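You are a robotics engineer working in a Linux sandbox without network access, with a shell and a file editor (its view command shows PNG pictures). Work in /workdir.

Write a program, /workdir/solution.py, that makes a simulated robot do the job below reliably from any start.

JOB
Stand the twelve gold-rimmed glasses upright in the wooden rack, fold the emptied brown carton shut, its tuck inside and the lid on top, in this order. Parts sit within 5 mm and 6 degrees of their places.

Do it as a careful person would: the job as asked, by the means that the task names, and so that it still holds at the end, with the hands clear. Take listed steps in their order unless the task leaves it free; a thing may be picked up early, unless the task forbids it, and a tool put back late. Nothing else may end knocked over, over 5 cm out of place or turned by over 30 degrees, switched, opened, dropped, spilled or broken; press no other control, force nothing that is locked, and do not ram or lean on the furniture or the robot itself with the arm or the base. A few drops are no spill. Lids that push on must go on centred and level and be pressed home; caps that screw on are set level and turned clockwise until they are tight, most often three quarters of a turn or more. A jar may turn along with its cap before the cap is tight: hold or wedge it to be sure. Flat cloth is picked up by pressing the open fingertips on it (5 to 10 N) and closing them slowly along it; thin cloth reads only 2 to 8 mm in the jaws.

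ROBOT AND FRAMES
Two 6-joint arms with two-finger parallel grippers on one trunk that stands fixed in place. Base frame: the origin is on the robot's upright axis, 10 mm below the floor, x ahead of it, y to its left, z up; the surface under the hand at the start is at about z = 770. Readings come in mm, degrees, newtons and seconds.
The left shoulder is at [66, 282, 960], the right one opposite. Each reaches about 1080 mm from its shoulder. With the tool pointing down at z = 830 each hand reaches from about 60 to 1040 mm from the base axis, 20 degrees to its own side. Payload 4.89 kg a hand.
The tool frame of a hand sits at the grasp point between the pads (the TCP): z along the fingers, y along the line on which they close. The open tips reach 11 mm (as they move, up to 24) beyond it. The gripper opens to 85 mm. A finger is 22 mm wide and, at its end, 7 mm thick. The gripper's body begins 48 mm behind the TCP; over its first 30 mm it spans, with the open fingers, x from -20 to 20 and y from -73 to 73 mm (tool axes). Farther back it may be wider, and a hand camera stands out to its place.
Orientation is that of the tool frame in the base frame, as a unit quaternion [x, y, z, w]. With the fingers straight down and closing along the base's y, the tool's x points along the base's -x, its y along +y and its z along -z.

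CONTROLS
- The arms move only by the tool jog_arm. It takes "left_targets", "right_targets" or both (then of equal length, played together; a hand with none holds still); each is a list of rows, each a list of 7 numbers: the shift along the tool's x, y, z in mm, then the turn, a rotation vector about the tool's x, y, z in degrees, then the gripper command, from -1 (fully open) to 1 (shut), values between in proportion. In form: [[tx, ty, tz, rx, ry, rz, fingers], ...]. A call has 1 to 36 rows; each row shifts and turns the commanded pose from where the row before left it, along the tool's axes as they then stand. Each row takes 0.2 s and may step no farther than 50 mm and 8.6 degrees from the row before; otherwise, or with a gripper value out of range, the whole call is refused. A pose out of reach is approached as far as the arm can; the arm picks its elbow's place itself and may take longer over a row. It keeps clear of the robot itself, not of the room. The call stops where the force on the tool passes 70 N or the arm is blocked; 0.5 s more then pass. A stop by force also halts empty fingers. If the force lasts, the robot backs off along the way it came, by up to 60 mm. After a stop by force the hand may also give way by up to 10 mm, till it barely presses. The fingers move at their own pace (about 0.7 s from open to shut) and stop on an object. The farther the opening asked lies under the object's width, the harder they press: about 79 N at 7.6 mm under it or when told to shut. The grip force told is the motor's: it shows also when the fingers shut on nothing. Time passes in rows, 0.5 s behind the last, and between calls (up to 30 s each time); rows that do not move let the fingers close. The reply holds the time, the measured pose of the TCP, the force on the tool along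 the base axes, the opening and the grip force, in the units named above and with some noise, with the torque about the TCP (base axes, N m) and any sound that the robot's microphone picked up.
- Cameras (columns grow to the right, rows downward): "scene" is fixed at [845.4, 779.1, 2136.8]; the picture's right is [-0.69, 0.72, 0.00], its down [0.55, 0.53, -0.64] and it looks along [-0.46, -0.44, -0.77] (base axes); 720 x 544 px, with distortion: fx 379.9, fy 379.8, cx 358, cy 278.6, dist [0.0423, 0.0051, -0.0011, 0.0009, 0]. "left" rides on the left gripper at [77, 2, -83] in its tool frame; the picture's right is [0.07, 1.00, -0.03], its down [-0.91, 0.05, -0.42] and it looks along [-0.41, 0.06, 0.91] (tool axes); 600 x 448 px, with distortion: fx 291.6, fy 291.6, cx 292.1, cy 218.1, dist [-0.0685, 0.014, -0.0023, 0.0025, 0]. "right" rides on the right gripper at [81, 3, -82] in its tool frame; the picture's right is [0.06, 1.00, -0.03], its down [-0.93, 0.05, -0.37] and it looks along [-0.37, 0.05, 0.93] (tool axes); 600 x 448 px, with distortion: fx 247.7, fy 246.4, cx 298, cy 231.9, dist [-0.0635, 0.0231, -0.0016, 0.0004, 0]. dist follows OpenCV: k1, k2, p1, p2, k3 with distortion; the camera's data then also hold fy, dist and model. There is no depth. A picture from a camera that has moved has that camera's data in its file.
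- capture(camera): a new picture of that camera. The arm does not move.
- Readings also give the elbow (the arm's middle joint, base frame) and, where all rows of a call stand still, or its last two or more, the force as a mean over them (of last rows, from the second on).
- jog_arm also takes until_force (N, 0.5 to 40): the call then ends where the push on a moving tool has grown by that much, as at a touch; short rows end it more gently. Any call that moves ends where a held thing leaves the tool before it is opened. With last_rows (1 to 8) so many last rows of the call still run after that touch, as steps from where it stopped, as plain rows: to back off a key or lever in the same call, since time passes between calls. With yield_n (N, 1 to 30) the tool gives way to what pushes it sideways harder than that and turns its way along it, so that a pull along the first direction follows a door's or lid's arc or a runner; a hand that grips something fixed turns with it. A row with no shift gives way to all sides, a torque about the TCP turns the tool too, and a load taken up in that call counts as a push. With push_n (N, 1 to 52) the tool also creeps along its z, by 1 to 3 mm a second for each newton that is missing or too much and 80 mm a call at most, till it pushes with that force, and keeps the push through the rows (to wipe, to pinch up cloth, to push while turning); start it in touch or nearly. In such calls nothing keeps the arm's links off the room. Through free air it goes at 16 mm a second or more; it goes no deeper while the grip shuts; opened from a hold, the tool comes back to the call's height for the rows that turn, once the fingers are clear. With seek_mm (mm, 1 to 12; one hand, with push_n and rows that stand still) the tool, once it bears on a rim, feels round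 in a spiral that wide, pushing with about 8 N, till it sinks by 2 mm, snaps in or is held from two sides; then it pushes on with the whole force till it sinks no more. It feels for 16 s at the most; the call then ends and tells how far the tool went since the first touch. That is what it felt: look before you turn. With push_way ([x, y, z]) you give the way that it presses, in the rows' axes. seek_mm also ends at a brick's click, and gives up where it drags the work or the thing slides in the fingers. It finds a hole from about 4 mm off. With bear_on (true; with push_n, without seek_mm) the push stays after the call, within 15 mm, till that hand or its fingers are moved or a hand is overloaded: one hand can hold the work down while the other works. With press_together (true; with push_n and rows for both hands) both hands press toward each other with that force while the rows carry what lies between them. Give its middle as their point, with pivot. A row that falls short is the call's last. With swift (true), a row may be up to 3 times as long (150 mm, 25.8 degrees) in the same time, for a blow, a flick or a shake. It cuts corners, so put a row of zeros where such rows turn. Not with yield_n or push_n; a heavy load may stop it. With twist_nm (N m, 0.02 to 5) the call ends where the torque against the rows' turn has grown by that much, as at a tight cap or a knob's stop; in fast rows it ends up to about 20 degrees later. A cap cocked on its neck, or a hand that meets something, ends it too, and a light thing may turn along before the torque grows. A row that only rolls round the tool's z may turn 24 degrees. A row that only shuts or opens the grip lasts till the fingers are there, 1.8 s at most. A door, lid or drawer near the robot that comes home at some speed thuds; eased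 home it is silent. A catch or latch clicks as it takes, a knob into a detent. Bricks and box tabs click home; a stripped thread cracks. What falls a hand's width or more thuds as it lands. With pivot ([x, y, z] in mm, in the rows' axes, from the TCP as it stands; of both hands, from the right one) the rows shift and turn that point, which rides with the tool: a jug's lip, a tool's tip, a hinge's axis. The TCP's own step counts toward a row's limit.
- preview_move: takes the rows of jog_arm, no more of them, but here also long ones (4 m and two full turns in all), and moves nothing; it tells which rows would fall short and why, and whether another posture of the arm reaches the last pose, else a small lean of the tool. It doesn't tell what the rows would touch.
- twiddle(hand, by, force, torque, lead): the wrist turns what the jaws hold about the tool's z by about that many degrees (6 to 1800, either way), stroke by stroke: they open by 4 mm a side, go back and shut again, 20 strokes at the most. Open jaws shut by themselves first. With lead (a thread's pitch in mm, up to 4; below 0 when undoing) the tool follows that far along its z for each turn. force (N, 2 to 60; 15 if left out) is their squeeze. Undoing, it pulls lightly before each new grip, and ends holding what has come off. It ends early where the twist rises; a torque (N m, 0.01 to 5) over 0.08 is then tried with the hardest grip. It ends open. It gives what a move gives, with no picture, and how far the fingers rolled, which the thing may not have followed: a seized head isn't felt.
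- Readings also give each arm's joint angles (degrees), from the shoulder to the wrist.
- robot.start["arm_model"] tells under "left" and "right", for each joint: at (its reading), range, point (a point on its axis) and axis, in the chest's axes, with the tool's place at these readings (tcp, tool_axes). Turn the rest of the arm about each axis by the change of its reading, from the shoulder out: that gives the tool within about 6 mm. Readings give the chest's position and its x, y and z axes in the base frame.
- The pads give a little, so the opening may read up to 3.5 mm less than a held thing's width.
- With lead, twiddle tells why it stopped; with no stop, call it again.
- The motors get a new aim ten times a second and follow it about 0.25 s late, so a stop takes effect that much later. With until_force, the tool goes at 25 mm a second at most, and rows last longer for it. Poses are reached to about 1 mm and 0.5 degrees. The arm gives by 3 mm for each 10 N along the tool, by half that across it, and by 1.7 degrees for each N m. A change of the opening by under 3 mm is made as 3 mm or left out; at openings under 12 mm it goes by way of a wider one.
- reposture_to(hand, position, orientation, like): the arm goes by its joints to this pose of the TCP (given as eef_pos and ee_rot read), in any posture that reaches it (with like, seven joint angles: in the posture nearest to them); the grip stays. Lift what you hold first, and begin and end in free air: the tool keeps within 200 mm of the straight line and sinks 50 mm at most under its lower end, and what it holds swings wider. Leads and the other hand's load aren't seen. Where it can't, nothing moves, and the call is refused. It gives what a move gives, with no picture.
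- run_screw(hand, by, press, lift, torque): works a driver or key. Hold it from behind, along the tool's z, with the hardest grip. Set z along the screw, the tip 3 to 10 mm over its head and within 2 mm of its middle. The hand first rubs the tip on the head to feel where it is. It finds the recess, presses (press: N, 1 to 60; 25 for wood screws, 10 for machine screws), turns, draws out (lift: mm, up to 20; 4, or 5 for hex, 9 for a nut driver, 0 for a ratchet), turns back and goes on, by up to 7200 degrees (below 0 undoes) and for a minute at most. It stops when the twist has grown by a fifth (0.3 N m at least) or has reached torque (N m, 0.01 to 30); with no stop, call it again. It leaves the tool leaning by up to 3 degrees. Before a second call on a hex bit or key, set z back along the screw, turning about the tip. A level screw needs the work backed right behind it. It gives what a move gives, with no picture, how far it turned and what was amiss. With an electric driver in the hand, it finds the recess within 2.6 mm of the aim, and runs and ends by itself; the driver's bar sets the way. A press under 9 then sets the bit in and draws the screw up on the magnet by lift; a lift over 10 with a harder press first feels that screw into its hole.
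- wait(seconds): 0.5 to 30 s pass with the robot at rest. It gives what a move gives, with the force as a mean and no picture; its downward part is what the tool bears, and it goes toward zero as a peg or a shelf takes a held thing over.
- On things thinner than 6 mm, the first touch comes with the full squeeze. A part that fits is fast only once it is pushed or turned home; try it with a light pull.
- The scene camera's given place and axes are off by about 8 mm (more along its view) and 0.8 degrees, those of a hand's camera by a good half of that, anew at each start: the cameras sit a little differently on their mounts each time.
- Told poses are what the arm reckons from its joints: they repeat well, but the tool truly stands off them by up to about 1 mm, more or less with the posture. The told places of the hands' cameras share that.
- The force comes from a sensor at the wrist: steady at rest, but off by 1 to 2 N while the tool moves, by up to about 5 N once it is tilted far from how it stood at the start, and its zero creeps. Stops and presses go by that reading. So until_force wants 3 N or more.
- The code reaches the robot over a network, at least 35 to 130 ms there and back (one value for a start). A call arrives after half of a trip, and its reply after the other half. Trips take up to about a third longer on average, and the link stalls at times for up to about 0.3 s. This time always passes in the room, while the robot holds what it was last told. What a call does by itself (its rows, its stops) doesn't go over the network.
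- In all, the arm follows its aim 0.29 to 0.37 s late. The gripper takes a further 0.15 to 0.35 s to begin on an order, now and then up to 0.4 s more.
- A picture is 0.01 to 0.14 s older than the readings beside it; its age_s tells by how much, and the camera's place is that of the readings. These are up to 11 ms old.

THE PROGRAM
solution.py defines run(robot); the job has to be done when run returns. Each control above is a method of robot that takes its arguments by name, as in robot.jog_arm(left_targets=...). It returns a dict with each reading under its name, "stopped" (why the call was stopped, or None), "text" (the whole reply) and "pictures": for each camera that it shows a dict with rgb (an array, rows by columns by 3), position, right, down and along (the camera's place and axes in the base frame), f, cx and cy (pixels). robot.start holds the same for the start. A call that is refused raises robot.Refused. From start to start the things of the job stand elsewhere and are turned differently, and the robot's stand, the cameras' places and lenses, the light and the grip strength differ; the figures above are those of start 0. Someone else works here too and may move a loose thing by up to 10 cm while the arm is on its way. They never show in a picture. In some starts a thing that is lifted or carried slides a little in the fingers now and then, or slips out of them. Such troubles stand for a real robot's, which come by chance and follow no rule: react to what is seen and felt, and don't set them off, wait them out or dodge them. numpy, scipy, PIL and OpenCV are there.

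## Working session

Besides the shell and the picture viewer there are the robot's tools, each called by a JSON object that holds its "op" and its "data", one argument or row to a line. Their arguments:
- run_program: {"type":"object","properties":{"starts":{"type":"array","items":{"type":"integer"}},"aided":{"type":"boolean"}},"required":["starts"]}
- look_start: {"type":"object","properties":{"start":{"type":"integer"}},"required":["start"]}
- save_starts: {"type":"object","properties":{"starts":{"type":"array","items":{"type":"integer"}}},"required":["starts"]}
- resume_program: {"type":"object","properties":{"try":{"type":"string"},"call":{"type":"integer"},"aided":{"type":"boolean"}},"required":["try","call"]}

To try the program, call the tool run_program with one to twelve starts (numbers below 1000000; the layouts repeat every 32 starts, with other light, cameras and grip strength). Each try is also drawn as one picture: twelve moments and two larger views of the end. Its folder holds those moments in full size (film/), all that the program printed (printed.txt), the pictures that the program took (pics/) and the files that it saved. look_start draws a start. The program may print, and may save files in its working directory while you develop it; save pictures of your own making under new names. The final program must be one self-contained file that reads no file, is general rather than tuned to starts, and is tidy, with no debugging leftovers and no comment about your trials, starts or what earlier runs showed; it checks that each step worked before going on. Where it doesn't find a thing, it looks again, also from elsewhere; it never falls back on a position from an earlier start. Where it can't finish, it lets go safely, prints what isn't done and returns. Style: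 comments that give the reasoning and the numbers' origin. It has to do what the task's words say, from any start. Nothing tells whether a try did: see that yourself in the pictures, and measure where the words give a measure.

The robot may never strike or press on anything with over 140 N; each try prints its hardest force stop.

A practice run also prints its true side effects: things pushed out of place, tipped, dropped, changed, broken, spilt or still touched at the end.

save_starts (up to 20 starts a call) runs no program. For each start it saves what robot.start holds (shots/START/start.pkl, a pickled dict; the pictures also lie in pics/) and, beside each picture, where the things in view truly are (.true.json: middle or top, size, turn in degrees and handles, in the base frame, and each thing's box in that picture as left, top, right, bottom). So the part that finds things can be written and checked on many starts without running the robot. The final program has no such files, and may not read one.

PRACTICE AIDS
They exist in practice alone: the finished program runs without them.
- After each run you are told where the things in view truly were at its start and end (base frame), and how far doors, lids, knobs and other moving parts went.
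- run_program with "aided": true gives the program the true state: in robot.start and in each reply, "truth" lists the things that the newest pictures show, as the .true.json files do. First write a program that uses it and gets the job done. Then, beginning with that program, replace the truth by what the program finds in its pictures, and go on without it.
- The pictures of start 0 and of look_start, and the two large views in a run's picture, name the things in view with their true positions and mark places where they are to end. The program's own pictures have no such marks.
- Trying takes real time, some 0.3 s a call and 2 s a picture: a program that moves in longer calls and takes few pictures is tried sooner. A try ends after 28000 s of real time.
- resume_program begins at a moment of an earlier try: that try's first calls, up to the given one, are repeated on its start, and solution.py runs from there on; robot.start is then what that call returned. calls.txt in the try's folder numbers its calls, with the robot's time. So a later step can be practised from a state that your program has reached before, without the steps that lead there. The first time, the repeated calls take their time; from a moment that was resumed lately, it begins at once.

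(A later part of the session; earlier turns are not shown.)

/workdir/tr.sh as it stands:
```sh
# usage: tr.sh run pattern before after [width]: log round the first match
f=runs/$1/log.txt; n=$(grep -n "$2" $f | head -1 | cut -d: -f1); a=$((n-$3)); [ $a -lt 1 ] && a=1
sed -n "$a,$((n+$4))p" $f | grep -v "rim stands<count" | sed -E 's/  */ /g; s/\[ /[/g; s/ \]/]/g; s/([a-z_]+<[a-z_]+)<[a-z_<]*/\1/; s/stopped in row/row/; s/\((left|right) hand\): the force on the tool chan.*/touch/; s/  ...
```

```bash
cd /workdir && ls && wc -l src/* && ./tr.sh 105_start109 REACH 6 2 | head -80
```

```text
build.py
dev.py
dv.py
e1.py
e10.py
e11.py
e12.py
e13.py
e14.py
e15.py
e16.py
e17.py
e18.py
e19.py
e2.py
e20.py
e21.py
e22.py
e23.py
e24.py
e25.py
e26.py
e27.py
e28.py
e29.py
e3.py
e30.py
e31.py
e32.py
e33.py
e34.py
e35.py
e36.py
e37.py
e38.py
e39.py
e4.py
e40.py
e5.py
e6.py
e7.py
e8.py
e8b.py
e9.py
ed.py
fallback0.py
gl.sh
hd.py
hp.py
kin.py
l2.sh
lg.sh
lib.py
mc.py
off.py
p1.txt
pics
pre.py
runs
shots
solution.py
src
src_070
src_084
src_104
src_old
st.py
start0
summ.py
t1.py
t10.py
t11.py
t12.py
t13.py
t14.py
t15.py
t16.py
t17.py
t18.py
t19.py
t2.py
t20.py
t21.py
t3.py
t30.py
t31.py
t32.py
t33.py
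t34.py
t35.py
t36.py
t37.py
t38.py
t39.py
t4.py
t40.py
t41.py
t42.py
t43.py
t44.py
t45.py
t46.py
t47.py
t48.py
t49.py
t5.py
t6.py
t7.py
t8.py
t9.py
tl.sh
tr.sh
up.py
v
vt.py
x1.py
x2.py
x3.py
   79 src/a_head.py
   97 src/b_models.py
  286 src/c_vision.py
  197 src/d_hands.py
  104 src/e_scene.py
  369 src/f_glasses.py
  136 src/g_carton.py
  273 src/h_job.py
   72 src/z_debug.py
 1613 total
c181 CAP 47 right look<look_at C[706,235,800]-73/0 stuck=40.1
 glass n4 [565.1 108.3 784.9] [-95.4 -27.3 -12.5] q0.41 true (109, 0)
c182 r t374 look_at<look_round [594.4 114.2 1015.8] e [-0.2 -0. -0.5] F [-0.2 -0.3 -0.5] gap 0.0 
c183 CAP 48 right look<look_at C[706,235,800]-73/0 stuck=40.1 tflap=88.0
c184 r t377 look_at<look_round [513.1 16.9 992.3] e [-0.5 0.3 0.5] F [-0.5 0.4 -0.5] gap 0.0 
c185 CAP 49 right look<look_at C[706,235,800]-73/0 stuck=40.1
c186 r t380 look_at<look_round [477.1 149.1 990.6] e [3.8 -10.7 -1.2] F [0. -1.6 0.2] gap 0.0 REACH
c187 CAP 50 right look<look_at C[706,235,800]-73/0 stuck=40.1 tflap=88.0
c188 r t383 look_at<look_round [544.8 130.8 1017.2] e [-0.4 -0.1 0.9] F [-0.3 0.5 -0.5] gap 0.0 
```

```bash
cd /workdir && ./tr.sh 105_start113 REACH 6 2 | head -80
```

```text
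c767 CAP 196 right look<look_at C[642,126,794]-81/0 tflap=-0.0 stuck=0.8
c768 r t1783 look_at<look_round [542.2 -258.9 1012.6] e [0.3 -0.6 0.6] F [0.4 0. 0.6] gap 0.0 
c769 CAP 197 right look<look_at C[642,126,794]-81/0 tflap=-0.0 stuck=0.8
 glass n8 [541.4 -264. 780.9] [9.3 99.1 9.2] q0.71 true (1, 86)
c770 r t1790 rack_loose<rack_stray [419.9 -319. 999.] e [-0.1 1. -1.] F [0.4 0.3 0.] gap 0.0 
== rack_loose () after call 770
c771 l t1795 feel<take_by_side [540.1 -281.3 880.1] e [0.3 -0.4 16.7] F [1.4 0.3 -0.2] gap 64.3 REACH
!! TROUBLE rack_loose OutOfReach('a pose was out of reach')
== recover () after call 771
```

```bash
cd /workdir && cat src/a_head.py src/b_models.py src/c_vision.py
```

```text
"""Stands twelve shot glasses from their carton in the rack, then folds the carton shut.

1. The hand cameras find rack and carton by their outlines; several views give their size, the
   table's height and how each camera sits on its mount.
2. The left hand racks the upright glasses, holding them from inside. It hands the upturned ones
   to the right hand, which turns them over.
3. Both hands fold the carton: front wall and flap with the tuck inside, then the lid on top.
4. The card has no catch and springs open when let go, so the rack is stood on the lid as a weight.

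Units are mm, degrees and newtons. A thing's own axes are u (away from the robot), v (to the left)
and w (up from what it stands on). Its measures are those at size 1, taken from camera views and by
touch; the size that is found, the same for all three kinds of things, scales them.
"""
import contextlib
import copy
import itertools
import re

import cv2
import numpy as np
from scipy import fft
from scipy.ndimage import gaussian_filter1d
from scipy.optimize import least_squares
from scipy.spatial.distance import cdist
from scipy.spatial.transform import Rotation

X, Y, Z = np.eye(3)
DOWN = np.diag([-1.0, 1, -1])  # Fingers down, closing along the base's y.
TABLE = 770  # As told, to within 2 cm: it only starts the search.


class Trouble(Exception):
    """A step has not worked."""


class OutOfReach(Trouble):
    """The arm has fallen short of a pose."""


def unit(v):
    v = np.asarray(v, float)
    return v / np.linalg.norm(v, axis=-1, keepdims=True)


def apart(a, b):
    """The distance between two points, seen from above."""
    return np.hypot(a[0] - b[0], a[1] - b[1])


def at_height(point, z):
    return np.array([point[0], point[1], z])


def turn(vector):
    return Rotation.from_rotvec(vector, degrees=True).as_matrix()


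def rx(angle):
    return turn(angle * X)


def ry(angle):
    return turn(angle * Y)


def rz(angle):
    return turn(angle * Z)


def around(count, axis=Z):
    """Points on the unit circle round an axis."""
    first = unit(np.cross(axis, [0.8, 0.36, 0.48]))  # Any direction along which no axis lies.
    a = np.linspace(0, 2 * np.pi, count, endpoint=False)[:, None]
    return np.cos(a) * first + np.sin(a) * np.cross(axis, first)


def tip(gap):
    """How far the fingertips reach past the TCP: 11 mm open, 24 mm shut, on 57.5 mm links."""
    return np.sqrt(57.5**2 - (gap / 2 - 5.5) ** 2) - 33
# ---------------------------------------------------------------------------------- the things

SEATS = list(itertools.product(range(3), range(4)))  # Row and column of a cell or a pocket.
GLASS_HEIGHT, GLASS_RIM, GLASS_FOOT = 63.3, 45.8, 39.0  # The foot's width is taken 11 mm up.
RACK_HALF, RACK_TOP, POCKET_DEPTH = (96.6, 127.5), 18.0, 10.0
CARTON_HALF, CARTON_TOP, CELL_WIDTH = (81.5, 103.6), 65.3, 51.3
FRONT_WALL, FLAP, BACK_WALL, LID = 66.0, 53.0, 68.0, 124.0  # From crease to crease.
FLAP_TOP, LID_TOP = 69.0, 71.0  # Heights when shut.


def pocket(seat):
    """The middle of a pocket's mouth, in the rack's axes."""
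    return np.array([61.8 * (seat[0] - 1), 61.8 * (seat[1] - 1.5), RACK_TOP])


def cell(seat):
    """The top of a glass in a cell, in the carton's axes; it is level with the dividers."""
    return np.array([52.8 * (seat[0] - 1), CELL_WIDTH * (seat[1] - 1.5), CARTON_TOP])


def glass_outline():
    """Points on the foot's edge, the rim and both sides of a glass seen along y, and short strokes along them."""
    foot, rim = np.array([18.5, 0, -31]), np.array([22.7, 0, 31])
    circles = np.array([rz(angle) @ end for end in (foot, rim) for angle in range(15, 360, 30)])
    side, rise = np.linspace(foot, rim, 9)[1::2], np.tile((rim - foot) / 4, (4, 1))
    return (np.vstack([circles, side, side @ rz(180)]),
            np.vstack([np.radians(30) * np.cross(Z, circles), rise, rise @ rz(180)]))


GLASS_POINTS, GLASS_STROKES = glass_outline()
# What an edge, a gold line and a step to bluer count for on the foot, the rim and the two sides.
GLASS_CUES = np.repeat(np.float32([[1, 0, 0], [1, 2, 0], [1, 0, 1.2], [1, 0, -1.2]]), [12, 12, 4, 4], 0)


def stroke(start, end, height):
    """Points 5 mm apart on a level line, and their normals, to the left of it."""
    a, b = np.array([*start, height], float), np.array([*end, height], float)
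    points = np.linspace(a, b, int(np.linalg.norm(b - a) / 5) + 1)[1:-1]
    return points, np.tile(np.cross(Z, unit(b - a)), (len(points), 1))


class Thing:
    """Something that stands level and is known by the outline of its top."""

    def __init__(self, place, yaw, size):
        self.place, self.yaw, self.size = np.array(place, float), yaw, size

    def at(self, local):
        return self.place + self.size * np.asarray(local, float) @ rz(self.yaw).T

    def local(self, point):
        return (point - self.place) @ rz(self.yaw) / self.size

    def corners(self):
        return self.at([[i * self.half[0], j * self.half[1], 0] for i in (-1, 1) for j in (-1, 1)])

    def covers(self, points):
        return np.all(np.abs(self.local(points)[..., :2]) < self.half, -1)

    def edges(self):
        return self.at(self.points), self.normals @ rz(self.yaw).T


def rectangle(half, height):
    """Four strokes with their normals inward."""
    corners = np.array([(-1, -1), (1, -1), (1, 1), (-1, 1)]) * half
    return [stroke(corners[k - 1], corners[k], height) for k in range(4)]


def rack_outline():
    """The board's edge and the pockets' mouths; the normals point to the paler side, the board."""
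    mouths = [(pocket(seat) + 21.1 * around(20), around(20)) for seat in SEATS]
    return map(np.vstack, zip(*rectangle(RACK_HALF, RACK_TOP), *mouths))


def carton_outline():
    """The pale cut edges of walls and dividers. Rows 0 and 1 have no divider between them."""
    parts = [stroke((-79, CELL_WIDTH * k), (79, CELL_WIDTH * k), CARTON_TOP) for k in range(-2, 3)]
    for u, columns in ((-79, (0, 2, 3)), (26, (0, 1, 2, 3)), (78.6, (0, 1, 3))):
        parts += [stroke((u, CELL_WIDTH * (j - 2)), (u, CELL_WIDTH * (j - 1)), CARTON_TOP) for j in columns]
    return map(np.vstack, zip(*parts))


class Rack(Thing):
    name, half, top, ridged = "rack", RACK_HALF, RACK_TOP, False
    points, normals = rack_outline()


class Carton(Thing):
    name, half, top, ridged = "carton", CARTON_HALF, CARTON_TOP, True
    points, normals = carton_outline()


class ShutCarton(Thing):
    name, half, top, ridged = "shut carton", CARTON_HALF, (FLAP_TOP + LID_TOP) / 2, False
    points, normals = map(np.vstack, zip(*rectangle(half, top)))
    front = normals[:, 0] > 0.5
# -------------------------------------------------------------------------------------- seeing

PLAIN = 0.65  # A rim scores above this; card, wood and a glass's foot stay below.
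LIKE = 0.55  # A glass's outline scores above this in eight views; chance edges stay below.


class View:
    """A hand camera's picture, with the pose and opening of that hand."""

    def __init__(self, picture, mount, place, tool, gap):
        self.picture, self.mount, self.place, self.tool, self.gap = picture, mount, place, tool, gap
        self.rgb = rgb = picture["rgb"].astype(np.float32)
        # Differences of logarithms don't depend on the light. Board and card hold more blue than
        # the stained table. Gold has less blue to its green than they have, and less red than the table.
        self.pale = np.log(rgb @ np.float32([0, 0.4, 0.6]) + 10)
        self.gold = np.log(cv2.GaussianBlur(rgb, None, 0.7) + 8) @ np.float32([[-0.1, -1.8], [1, 1.8], [-0.9, 0]])

    def frame(self):
        """The camera's place and axes, put right by the mount's shift and turn."""
        told = np.column_stack([self.picture[k] for k in ("right", "down", "along")])
        return self.picture["position"] + told @ self.mount[:3], told @ turn(self.mount[3:])

    def project(self, points):
        eye, axes = self.frame()
        lens = self.picture
        ray = (points - eye) @ axes
        x, y = np.moveaxis(np.clip(ray[..., :2] / np.maximum(ray[..., 2:], 1), -1.6, 1.6), -1, 0)
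        k1, k2, p1, p2, k3 = lens["dist"]
        r = x * x + y * y
        radial = 1 + r * (k1 + r * (k2 + r * k3))
        column = lens["f"] * (x * radial + 2 * p1 * x * y + p2 * (r + 2 * x * x)) + lens["cx"]
        row = lens["fy"] * (y * radial + 2 * p2 * x * y + p1 * (r + 2 * y * y)) + lens["cy"]
        return np.stack([column, row], -1)

    def sample(self, image, points):
        return pick(image, self.project(points).reshape(len(points), -1, 2)).reshape(points.shape[:-1])

    def sees(self, points):
        """Which points lie in the picture and not behind this hand's fingers."""
        pixels = self.project(points)
        eye, axes = self.frame()
        seen = np.all((pixels > 5) & (pixels < np.array(self.pale.shape[::-1]) - 6), -1)
        seen &= unit(points - eye) @ axes[:, 2] > 0.55
        a, b = (eye - self.place) @ self.tool, (points - self.place) @ self.tool
        for x in (-12, 0, 12):  # Three slices of the 22 mm fingers, whose links spread 35 mm back.
            t = (a[0] - x) / np.maximum(a[0] - b[..., 0], 1e-6)
            side = np.abs(a[1] + t * (b[..., 1] - a[1])) - self.gap / 2
            back = tip(self.gap) - a[2] - t * (b[..., 2] - a[2])
            spread = 0.7 * np.maximum(back - 35, 0)
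            seen &= ~((t < 1) & (back > -3) & (side > -3 - spread) & (side < 17 + spread))
        return seen


def pick(image, pixels):
    return cv2.remap(image, pixels.astype(np.float32), None, cv2.INTER_LINEAR, borderMode=cv2.BORDER_REPLICATE)


def solve(residuals, guess):
    """Least squares that pay little heed to residuals well over 0.7 pixels."""
    return guess + least_squares(lambda step: residuals(guess + step), np.zeros(len(guess)),
                                 loss="cauchy", f_scale=0.7, ftol=1e-5).x


def search(view, kind, middle, span, yaws, sizes):
    """The best fit of an outline within span of a point, by correlation on a top view."""
    pitch = 1.6  # About one pixel from 45 cm.
    count = cv2.getOptimalDFTSize(int(2 * span / pitch))
    steps = (np.arange(count) - count // 2) * pitch
    grid = middle + steps[:, None, None] * X + steps[:, None] * Y + np.mean(sizes) * kind.top * Z
    gx, gy = np.gradient(cv2.GaussianBlur(view.sample(view.pale, grid), None, 0.8))
    if kind.ridged:  # A ridge has no sense, so its direction is counted twice round.
        (xx, xy), (_, yy) = np.gradient(gx), np.gradient(gy)
        field = (yy - xx - 2j * xy) * (xx + yy < 0)
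    else:
        field = gx + 1j * gy
    field = field * view.sees(grid) / (np.abs(field) + 0.04)  # Direction counts, strength hardly.
    soften = np.exp(-2 * (np.pi * 0.8 * np.fft.fftfreq(count)) ** 2)
    spectrum = fft.fft2(field.astype(np.complex64)) * np.outer(soften, soften).astype(np.float32)
    best, found = -np.inf, None
    for size, yaw in itertools.product(sizes, yaws):
        i, j = np.round(size * kind.points @ rz(yaw).T[:, :2] / pitch).astype(int).T
        pattern = np.zeros((count, count), np.complex64)
        pattern[i, j] = (kind.normals @ rz(yaw).T @ [1, 1j, 0]) ** (2 if kind.ridged else 1)
        score = fft.ifft2(spectrum * fft.fft2(pattern).conj()).real
        peak = np.unravel_index(score.argmax(), score.shape)
        if score[peak] > best:
            best, found = score[peak], kind(at_height(grid[peak], middle[2]), yaw, size)
    return found


def match(view, thing, reach):
    """The outline points with an edge within reach: their numbers, its pixels and its normals."""
    points, normals = thing.edges()
    offsets = np.arange(-reach - 4, reach + 4.01, 0.25)
    strips = (points[:, None, None] + offsets[:, None, None] * normals[:, None, None]
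              + np.array([-1.5, 0, 1.5])[:, None] * np.cross(Z, normals)[:, None, None])
    profile = gaussian_filter1d(view.sample(view.pale, strips).mean(2), 3, axis=1)

    def shifted(mm):
        return np.roll(profile, -int(4 * mm), 1)[:, 16:-16]

    if thing.ridged:
        strength = shifted(0) - (shifted(-2.5) + shifted(2.5)) / 2
    else:  # In logarithms a blurred step would seem to lie toward its dark side.
        profile = np.exp(profile - profile.mean(1, keepdims=True))
        strength = shifted(1) - shifted(-1)
    peak = strength.argmax(1)
    clear = (strength.max(1) > 0.05) & (peak > 0) & (peak < strength.shape[1] - 1)
    found = np.flatnonzero(view.sees(points) & clear)
    hits = points[found] + offsets[16 + peak[found], None] * normals[found]
    pixels = view.project(hits)
    along = unit(view.project(hits + np.cross(Z, normals[found])) - pixels)
    return found, pixels, along[:, ::-1] * [1, -1]


def misfit(view, thing, matched):
    found, pixels, across = matched
    return np.sum((view.project(thing.at(thing.points[found])) - pixels) * across, 1)


def agreement(view, thing, part=True, reach=1.5):
    """The share of the outline in view, or of a part of it, that the picture bears out."""
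    seen = view.sees(thing.edges()[0]) & part
    return seen[match(view, thing, reach)[0]].sum() / max(seen.sum(), 10)


def refine(view, thing, free_size=False):
    """Fits a thing's place and turn to the edges near it; returns how well it then agrees."""
    for reach in (4, 2.5, 1.5):
        matched = match(view, thing, reach)
        if len(matched[0]) < 30:
            return 0.0

        def residuals(v):
            thing.place[:2], thing.yaw = v[:2], v[2]
            if free_size:
                thing.size = v[3] / 100
            return misfit(view, thing, matched)

        residuals(solve(residuals, [*thing.place[:2], thing.yaw, 100 * thing.size][:3 + free_size]))
    return agreement(view, thing)


def adjust(sightings, rack, carton, mounts):
    """Fits both things, the table's height and the cameras' mounts to many views at once.

    Returns the median misfit in pixels. The mounts are told to about 5 mm and 0.6 degrees.
    """
    def residuals(v):
        rack.place[:2], rack.yaw, carton.place[:2], carton.yaw = v[:2], v[2], v[3:5], v[5]
        rack.place[2] = carton.place[2] = v[6]
        rack.size = carton.size = v[7] / 100
        mounts[0][:], mounts[1][:] = v[8:14], v[14:]
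        return np.concatenate([misfit(*s) for s in sightings] + [v[8:] / np.tile([5, 5, 8, 0.6, 0.6, 0.6], 2)])

    v = np.r_[rack.place[:2], rack.yaw, carton.place[:2], carton.yaw, rack.place[2], 100 * rack.size,
              mounts[0], mounts[1]]
    for _ in range(3):
        v = solve(residuals, v)
        error = np.median(np.abs(residuals(v)))
        sightings = [(view, thing, match(view, thing, 2)) for view, thing, _ in sightings]
    return error


def rim_pixels(view, centre, axis, size):
    """Where the middle of a rim's gold band shows, its normals there, and which parts are in view."""
    circle = around(48, axis)
    facing = circle @ unit(view.frame()[0] - centre)  # The band shows deeper outside than inside.
    pixels = view.project(centre + size * (22.15 * circle - (1.5 + 0.4 * facing[:, None]) * axis))
    along = unit(np.roll(pixels, 1, 0) - np.roll(pixels, -1, 0))
    return pixels, along[:, ::-1] * [1, -1], view.sees(centre + 22 * size * circle)


def find_rim(view, centre, size, spread, axis=Z, held=False):
    """A gold rim within spread of a point: its middle, its axis, and how plain it is (up to 1).

    A glass that stands can only shift on its ground; one that is held may be off by some 5 mm and
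    8 degrees every way.
    """
    if view.sees(centre + 22 * size * around(48, axis)).sum() < 12:
        return centre, axis, 0.0
    eye, axes = view.frame()
    play = np.diag([5.0, 5, 5, 8, 8, 8]) if held else 10 * np.eye(2, 6)
    per_mm = view.picture["f"] / ((centre - eye) @ axes[:, 2])
    gold = cv2.GaussianBlur(view.gold, None, 0.6 * per_mm)

    def contrast(pixels, across):
        """How much more golden a ring is than both its sides; the first index runs round it."""
        a, b = (gaussian_filter1d(pick(gold, pixels) - pick(gold, pixels + mm * per_mm * across),
                                  1.5, axis=0, mode="wrap").max(-1) for mm in (-3.5, 3.5))
        return 0.9 * np.minimum(a, b) + 0.1 * np.maximum(a, b)

    def ring(v):
        v = v @ play
        return rim_pixels(view, centre + v[:3], turn(v[3:]) @ axis, size)

    def plainness(pixels, across, seen):
        return seen @ np.clip(contrast(pixels, across[:, None]) / 0.15, -1, 1) / max(seen.sum(), 12)

    v = np.zeros(len(play))
    pixels, across, seen = ring(v)
    shifts = np.mgrid[-spread:spread + 1, -spread:spread + 1].reshape(2, -1).T
    shifts = shifts[np.linalg.norm(shifts, axis=1) <= spread] @ (axes.T if held else np.eye(3))[:2]
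    moved = pixels[:, None] + view.project(centre + shifts) - view.project(centre)
    centre = centre + shifts[plainness(moved, across, seen).argmax()]
    for reach in (3, 2):
        pixels, across, seen = ring(v)
        offsets = np.arange(-reach, reach + 0.1, 0.2) * per_mm
        strength = contrast(pixels[:, None] + offsets[:, None] * across[:, None], across[:, None])
        hits = pixels + offsets[strength.argmax(1), None] * across
        weight = seen * np.clip(strength.max(1) / 0.1, 0, 1) / per_mm * 1.5
        v = solve(lambda v: np.r_[weight * np.sum((ring(v)[0] - hits) * across, 1), 0.7 * v], v)
    pixels, across, seen = ring(v)
    v = v @ play
    return centre + v[:3], turn(v[3:]) @ axis, plainness(pixels[:, None], across, seen)[0]


def cues(view, rims):
    """Three directions for each pixel, as complex numbers: of any edge, of a gold line, and of a step to bluer.

    Gold holds less blue than all else, and clear glass tints its ground. Steps of 3 % count in full.
    Edges and lines have no sense, so they are counted twice round. Known rims are left out.
    """
    down, right = np.gradient(np.log(cv2.GaussianBlur(view.rgb, None, 0.8) + 50), axis=(0, 1))
    edge = np.sum((down - 1j * right) ** 2, 2) / (np.sum(down**2 + right**2, 2) + 0.01**2)
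    y, x = np.gradient(np.log(cv2.GaussianBlur(view.rgb, None, 1.2) + 8) @ np.float32([0, -1, 1]))
    (yy, xy), (_, xx) = np.gradient(y), np.gradient(x)
    golden = cv2.polylines(np.uint8(xx + yy > 0), np.int32(view.project(rims).round()), True, 0, 6)
    line, step = (f * np.abs(f) / (np.abs(f) ** 2 + 0.014**2) for f in ((yy - xx - 2j * xy) * golden, y - 1j * x))
    return np.dstack([edge, line, step]).astype(np.complex64).view(np.float32)


def cue_fields(views, others, size, blur):
    """Each view with its cues, blurred by some pixels; others are the poses of the known glasses."""
    rims = np.array([pose[:3] + size * (30 * pose[3:] + 22 * around(24, pose[3:])) for pose in others])
    return [(view, cv2.GaussianBlur(cues(view, rims), None, blur)) for view in views]


def likeness(fields, poses, size):
    """How well the cues of some views follow a glass's outline; a pose is its middle and axis."""
    middles, axes = poses[:, :3], poses[:, 3:]
    support, weights = [], []
    for view, field in fields:
        across = unit(np.cross(axes, middles - view.frame()[0]))
        frames = size * np.stack([across, np.cross(axes, across), axes], 1)
        pixels = view.project(middles[:, None] + GLASS_POINTS @ frames)
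        along = (view.project(middles[:, None] + (GLASS_POINTS + GLASS_STROKES) @ frames) - pixels) @ [1, 1j]
        back = along.conj() / (np.abs(along) + 1e-9)
        edge, line, step = np.moveaxis(pick(field, pixels).view(np.complex64) * GLASS_CUES, -1, 0)
        fit = ((edge + line) * back + [step, -step]) * back  # The ground's colour decides the tint's sense.
        support.append(fit.real - 0.7 * np.abs(fit.imag))
        weights.append(np.abs(along) * view.sees(middles)[:, None] + 1e-6)
    seen = np.mean(np.sum(weights, 2) > 1, 0)
    return np.einsum("vspk,vpk->sp", support, weights).max(0) / np.sum(weights, (0, 2)) * np.minimum(seen / 0.75, 1)


def find_glass(views, grounds, others, size, guesses):
    """The likeliest glass on any of some points, clear of the other glasses' poses: its pose and likeness.

    Poses some 15 degrees apart are tried on the blurred cues of the last four views. The best of them,
    and the guesses given, are then improved on all views by ever smaller steps in all directions.
    """
    coarse, fine = (cue_fields(views, others, size, blur) for blur in (2.2, 1))

    def rate(poses, fields):
        sunk = poses[:, 2] < grounds[:, 2].min() + size * (16 + 11 * np.abs(poses[:, 5]))
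        return likeness(fields, poses, size) - sunk - (cdist(poses[:, :3], others[:, :3]).min(1) < 36 * size)

    axes = [rz(heading) @ ry(tilt) @ Z for tilt, headings in (
        (0, [0]), (180, [0]), (25, range(0, 360, 45)), (60, range(0, 360, 20)), (90, range(0, 180, 12)))
        for heading in headings]
    batches = [np.hstack(np.broadcast_arrays(grounds + size * (20.6 + 11 * abs(axis[2])) * Z, axis)) for axis in axes]
    poses = np.vstack(batches)[np.argsort(-np.concatenate([rate(batch, coarse[-4:]) for batch in batches]))]
    for _ in range(16):
        guesses = guesses + [poses[0], poses[0] * np.repeat([1, -1], 3)]  # Blurred, rim and foot look alike.
        poses = poses[(cdist(poses[:, :3], poses[:1, :3])[:, 0] > 15) | (np.abs(poses[:, 3:] @ poses[0, 3:]) < 0.8)]
    steps = np.random.default_rng(0).normal(size=(16, 100, 6)) * np.repeat([1, 0.035], 3)
    results = []
    for best in guesses:
        for mm, step in zip(np.geomspace(5, 0.3, 16), steps):
            tries = np.vstack([best, best + mm * step])
            tries[:, 3:] = unit(tries[:, 3:])
            scores = rate(tries, coarse if mm > 2 else fine)
            best = tries[scores.argmax()]
        results.append((best, scores.max()))
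    return max(results, key=lambda result: result[1])
```

```bash
cd /workdir && cat src/d_hands.py src/e_scene.py
```

```text
# -------------------------------------------------------------------------------------- moving

# The corners of the shut fingertips, in the tool's axes.
FINGERTIPS = np.array([[i * x, j * y, z] for x, y, z in ((11, 6.5, 24), (7.5, 13.5, 18))
                       for i in (-1, 1) for j in (-1, 1)])


def angles(tool):
    """An orientation as its lean from straight down (about x and y) and its twist.

    Moves that are straight in these angles never wind the wrist past its half turn.
    """
    axis = np.cross(-Z, tool[:, 2])
    sine = np.linalg.norm(axis)
    lean = axis / max(sine, 1e-9) * np.degrees(np.arctan2(sine, -tool[2, 2]))
    twist = turn(-lean) @ tool @ DOWN.T
    return np.array([lean[0], lean[1], np.degrees(np.arctan2(twist[1, 0], twist[0, 0]))])


def oriented(lean_x, lean_y, twist):
    return turn([lean_x, lean_y, 0]) @ rz(twist) @ DOWN


def leaning(heading, lean):
    """Fingers that point down and toward a heading, with the camera on their upper side."""
    return rz(heading + 180) @ ry(lean) @ DOWN


class Load:
    """What a hand holds: a point and an axis of it in the tool's axes, and the opening that frees it.

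    For a glass these are the rim's middle and the way from foot to rim.
    """

    def __init__(self, hand, point, axis, free, name="glass"):
        place, tool = hand.measured()
        self.point, self.axis, self.free, self.name = (point - place) @ tool, axis @ tool, free, name

    def slant(self):
        """The lean of the tool at which the axis points straight down."""
        return np.degrees(np.arctan2(-self.axis[0], self.axis[2]))


class Link:
    """The robot with its latest readings and its two hands."""

    def __init__(self, robot):
        self.robot, self.reply = robot, dict(robot.start)
        self.left = Hand(self, "left", [500, 300, TABLE + 230], DOWN)
        self.right = Hand(self, "right", [420, -320, TABLE + 230], rz(-90) @ DOWN)
        self.moved_last = self.left

    def call(self, control, **arguments):
        try:
            self.reply.update(getattr(self.robot, control)(**arguments))
        except self.robot.Refused as refusal:
            raise Trouble(f"a move was refused: {refusal}") from refusal
        return self.reply


class Hand:
    """Gathers moves to poses in the base frame as rows, and plays them in as few calls as it can."""

    def __init__(self, link, side, *rest):
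        self.link, self.side, self.rest = link, side, rest
        self.sense = 1 if side == "left" else -1  # The arms mirror each other, and so do their twists.
        self.rows, self.mount, self.load = [], np.zeros(6), None
        self.gap = float(self.read("finger_gap"))
        self.settle()
        start = link.reply
        picture = start["pictures"][side]
        self.eye = (picture["position"] - self.place) @ self.tool
        self.lens = self.tool.T @ np.column_stack([picture[k] for k in ("right", "down", "along")])
        self.shoulder = np.add(start["chest position"], start["arm_model"][side]["point"][0])

    def read(self, name):
        return np.array(self.link.reply[f"{self.side}_{name}"], float)

    def measured(self):
        return self.read("eef_pos"), Rotation.from_quat(self.read("ee_rot")).as_matrix()

    def settle(self):
        """Plans on from the measured pose, which takes the arm's error out of short moves."""
        self.place, self.tool = self.measured()
        return self

    def spare(self, place, tool=DOWN):
        """By how much the arm is short of being stretched at a pose, less 12 mm to be safe.

        By the arm model, upper arm and forearm make 817 mm. The wrist lies 255 mm behind the TCP,
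        133 mm beside their plane and 100 mm from their end, square to the tool.
        """
        wrist = place - 255 * tool[:, 2] - self.shoulder
        out = np.sqrt(wrist[:2] @ wrist[:2] - 133**2)
        offset = 100 * unit([-tool[2, 2], tool[:2, 2] @ unit(wrist[:2])])
        return 817 - np.linalg.norm([out, wrist[2]] - offset) - 12

    def to(self, place, tool=None, gap=None, step=45, swing=8):
        """Adds a straight move, in rows of at most step mm and swing degrees."""
        self.gap = self.gap if gap is None else gap
        first, last = angles(self.tool), angles(self.tool if tool is None else tool)
        shift = place - self.place
        for count in itertools.count(max(1, int(np.ceil(np.linalg.norm(shift) / step)))):
            tools = [oriented(*a) for a in np.linspace(first, last, count + 1)]
            turns = Rotation.from_matrix([a.T @ b for a, b in zip(tools, tools[1:])]).as_rotvec(degrees=True)
            if np.linalg.norm(turns, axis=1).max() <= swing:
                break
        fingers = np.clip(1 - self.gap / 42.5, -1, 1)
        self.rows += [np.r_[shift @ a / count, b, fingers].tolist() for a, b in zip(tools, turns)]
        self.place, self.tool = self.place + shift, tools[-1]
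        return self

    def by(self, shift, **how):
        return self.to(self.place + shift, **how)

    def rise(self, height, **how):
        return self.by(max(height - self.place[2], 0) * Z, **how)

    def over(self, place, height, tool=None, gap=None, step=45):
        """Adds a move up to a height, and on that level to above a place."""
        return self.rise(height, step=step).to(at_height(place, height), tool, gap, step)

    def pause(self, rows=1):
        for _ in range(rows):
            self.to(self.place)
        return self

    def fingers(self, gap):
        return self.to(self.place, gap=gap)

    def park(self):
        return self.rise(TABLE + 170).to(*self.rest)

    def go(self, **options):
        """Plays the gathered rows. Returns whether a touch that was asked for ended them."""
        rows, self.rows, self.link.moved_last = self.rows, [], self
        for first in range(0, len(rows), 36):
            part = rows[first:first + 36]
            reply = self.link.call("jog_arm", **{f"{self.side}_targets": part}, **options)
            why = reply["stopped"] or ("a pose was out of reach" if "out of reach" in reply["text"] else "")
            if why:
                row = re.search(r"row (\d+)", why)
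                self.gap = 42.5 * (1 - part[min(int(row[1]), len(part)) - 1 if row else -1][6])
                self.link.left.settle()  # A stop resets what both hands were told.
                self.link.right.settle()
                if "as much as was asked" in why:
                    return True
                raise Trouble(why) if reply["stopped"] else OutOfReach(why)
        return False

    def arrive(self):
        self.go()
        return self.settle()

    def feel(self, shift, force=4, step=3):
        """Moves slowly until something is touched; returns whether it was."""
        self.go()
        return self.by(shift, step=step).go(until_force=force)

    def grip(self, gap):
        """Drives the fingers toward an opening; returns the one at which they stop."""
        self.fingers(gap).go()
        return float(self.read("finger_gap"))

    def holds(self):
        """Whether a load keeps the fingers short of the opening that they were told."""
        return self.load is not None and (self.read("finger_gap") - self.gap) * np.sign(self.load.free - self.gap) > 1

    def release(self):
        self.grip(self.load.free)
        self.load = None

    def bear_down(self, force):
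        """Presses straight down, and goes on doing so until this hand is next moved."""
        self.go()
        self.pause(6).go(push_n=force, push_way=(-Z @ self.tool).tolist(), bear_on=True)

    def lowest(self):
        """The measured height of the shut fingertips."""
        place, tool = self.measured()
        return place[2] + np.min(FINGERTIPS @ tool[2])

    def look(self):
        """Ends the gathered moves, in free air, and takes a picture once the hand is still."""
        if self.rows:
            self.pause().go()
        picture = self.link.call("capture", camera=self.side)["pictures"][self.side]
        self.settle()
        return View(picture, self.mount, self.place, self.tool, float(self.read("finger_gap")))

    def look_at(self, target, distance, tool):
        """Shows a point in the upper part of a picture, clear of the fingers, as nearly as the arm can."""
        place = target - tool @ (self.eye + distance * self.lens @ unit([0, -0.22, 1]))
        inward = unit(at_height(self.shoulder - place, 0))
        with contextlib.suppress(OutOfReach):
            self.to(place + max(20 - self.spare(place, tool), 0) * inward, tool).pause().go()
        return self.look()
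# ------------------------------------------------------------------- keeping track of the things


class Scene:
    """Where rack and carton stand."""

    def __init__(self, link):
        self.left, self.right = link.left, link.right
        self.rack = self.carton = self.size = self.table = None
        self.home = None  # Where the rack is to stand while it is filled.

    def survey(self):
        """Finds rack and carton, their size and the table's height, and sets the cameras right."""
        for _ in range(3):
            views = self.discover()
            # Twists far apart tell a mount's error from a thing's place; the leans give the height.
            for hand, target, poses in (
                    (self.left, (self.rack.place + self.carton.place) / 2, ((0, -5), (90, 15), (-70, 5), (-150, 30))),
                    (self.right, self.rack.place, ((-90, 15), (0, -10), (70, 5), (150, 30)))):
                views += [hand.look_at(target + 35 * Z, 290, rz(twist) @ ry(lean) @ DOWN) for twist, lean in poses]
                hand.park().go()
            sightings = []
            for view, thing in itertools.product(views, (self.rack, self.carton)):
                if view.sees(thing.edges()[0]).mean() > 0.5:
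                    sizes = thing.size * np.linspace(0.96, 1.04, 5)
                    found = search(view, type(thing), thing.place, 200, [thing.yaw], sizes)
                    if refine(view, found, free_size=True) > 0.5 and apart(found.place, thing.place) < 30:
                        sightings.append((view, thing, match(view, found, 1.5)))
            mounts = self.left.mount, self.right.mount
            if all(sum(view.mount is mount for view, _, _ in sightings) >= 4 for mount in mounts):
                error = adjust(sightings, self.rack, self.carton, mounts)
                if error < 0.4 and all(agreement(view, thing) > 0.4 for view, thing, _ in sightings):
                    self.size, self.table = self.rack.size, self.rack.place[2]
                    return
            for mount in mounts:  # The views disagree, as when a thing was moved meanwhile.
                mount[:] = 0
        raise Trouble("the views of rack and carton do not agree")

    def discover(self):
        """Looks over the table from 46 cm until both things are found; returns the views."""
        views, found = [], {}
        for hand, spot in ((self.left, (730, 100)), (self.right, (700, -100)), (self.left, (620, 280)),
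                           (self.right, (600, -280)), (self.left, (830, 150)), (self.right, (830, 0))):
            other = self.right if hand is self.left else self.left
            other.park().go()
            middle = np.array([*spot, TABLE], float)
            views.append(hand.look_at(middle, 460, DOWN))
            for kind in {Rack, Carton} - set(found):
                thing = search(views[-1], kind, middle, 400, np.arange(-50, 51, 2), np.arange(0.88, 1.13, 0.03))
                if refine(views[-1], thing, free_size=True) > 0.55 and views[-1].sees(thing.edges()[0]).mean() > 0.7:
                    found[kind] = thing
            if len(found) == 2 and len(views) >= 2:
                self.rack, self.carton = found[Rack], found[Carton]
                self.right.park().go()
                return views
        raise Trouble("rack and carton were not both found")

    @staticmethod
    def sight(view, thing, swing):
        """A thing as it now shows within 15 cm and swing degrees of where it was, or None."""
        found = search(view, type(thing), thing.place, 300, thing.yaw + np.arange(-swing, swing + 1, 2), [thing.size])
        return found if refine(view, found) > 0.4 and view.sees(found.edges()[0]).mean() > 0.4 else None

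    @staticmethod
    def moved(a, b):
        return np.linalg.norm(a.corners() - b.corners(), axis=1).max()

    def follow(self, view, thing, limit=np.inf):
        """Takes a thing's place from a view, if it shows within a limit of the old; returns whether it did."""
        found = self.sight(view, thing, 10)
        if not found or self.moved(found, thing) > limit:
            return False
        thing.place, thing.yaw = found.place, found.yaw
        return True

    def yard(self):
        """Spots on the free table, 45 mm before the rack's right half and 70 mm apart."""
        racks = [rack for rack in (self.home, self.rack) if rack.place[2] == self.table]
        nearest = min(racks, key=lambda rack: rack.place[0])
        return nearest.at([[-RACK_HALF[0] - 45, -30 - 70 * k / self.size, 0] for k in range(3)])

    def locate(self, hand, thing, tool=None):
        """Finds a thing again from well above it, if need be from further places; returns the view."""
        tool = hand.tool if tool is None else tool
        hand.rise(thing.place[2] + 170)
        for x, y, distance in ((0, 0, 320), (-60, 0, 400), (0, 90, 400), (0, -90, 400), (80, 0, 400)):
            view = hand.look_at(thing.place + [x, y, 20], distance, tool)
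            found = self.sight(view, thing, 44)
            if found:
                thing.place, thing.yaw = found.place, found.yaw
                return view
        raise Trouble(f"the {thing.name} was not found again")

    def approach(self, hand, thing, pose):
        """Goes to a pose that depends on a thing, and follows if that was moved; returns the view from there."""
        for _ in range(4):
            view = hand.to(*pose()).look()
            if self.follow(view, thing, 6):
                return view
            before = copy.deepcopy(thing)
            self.locate(hand, thing)
            if self.moved(before, thing) < 3:  # It was only hidden from close by.
                return hand.to(*pose()).look()
        raise Trouble(f"the {thing.name} does not stay put")
```

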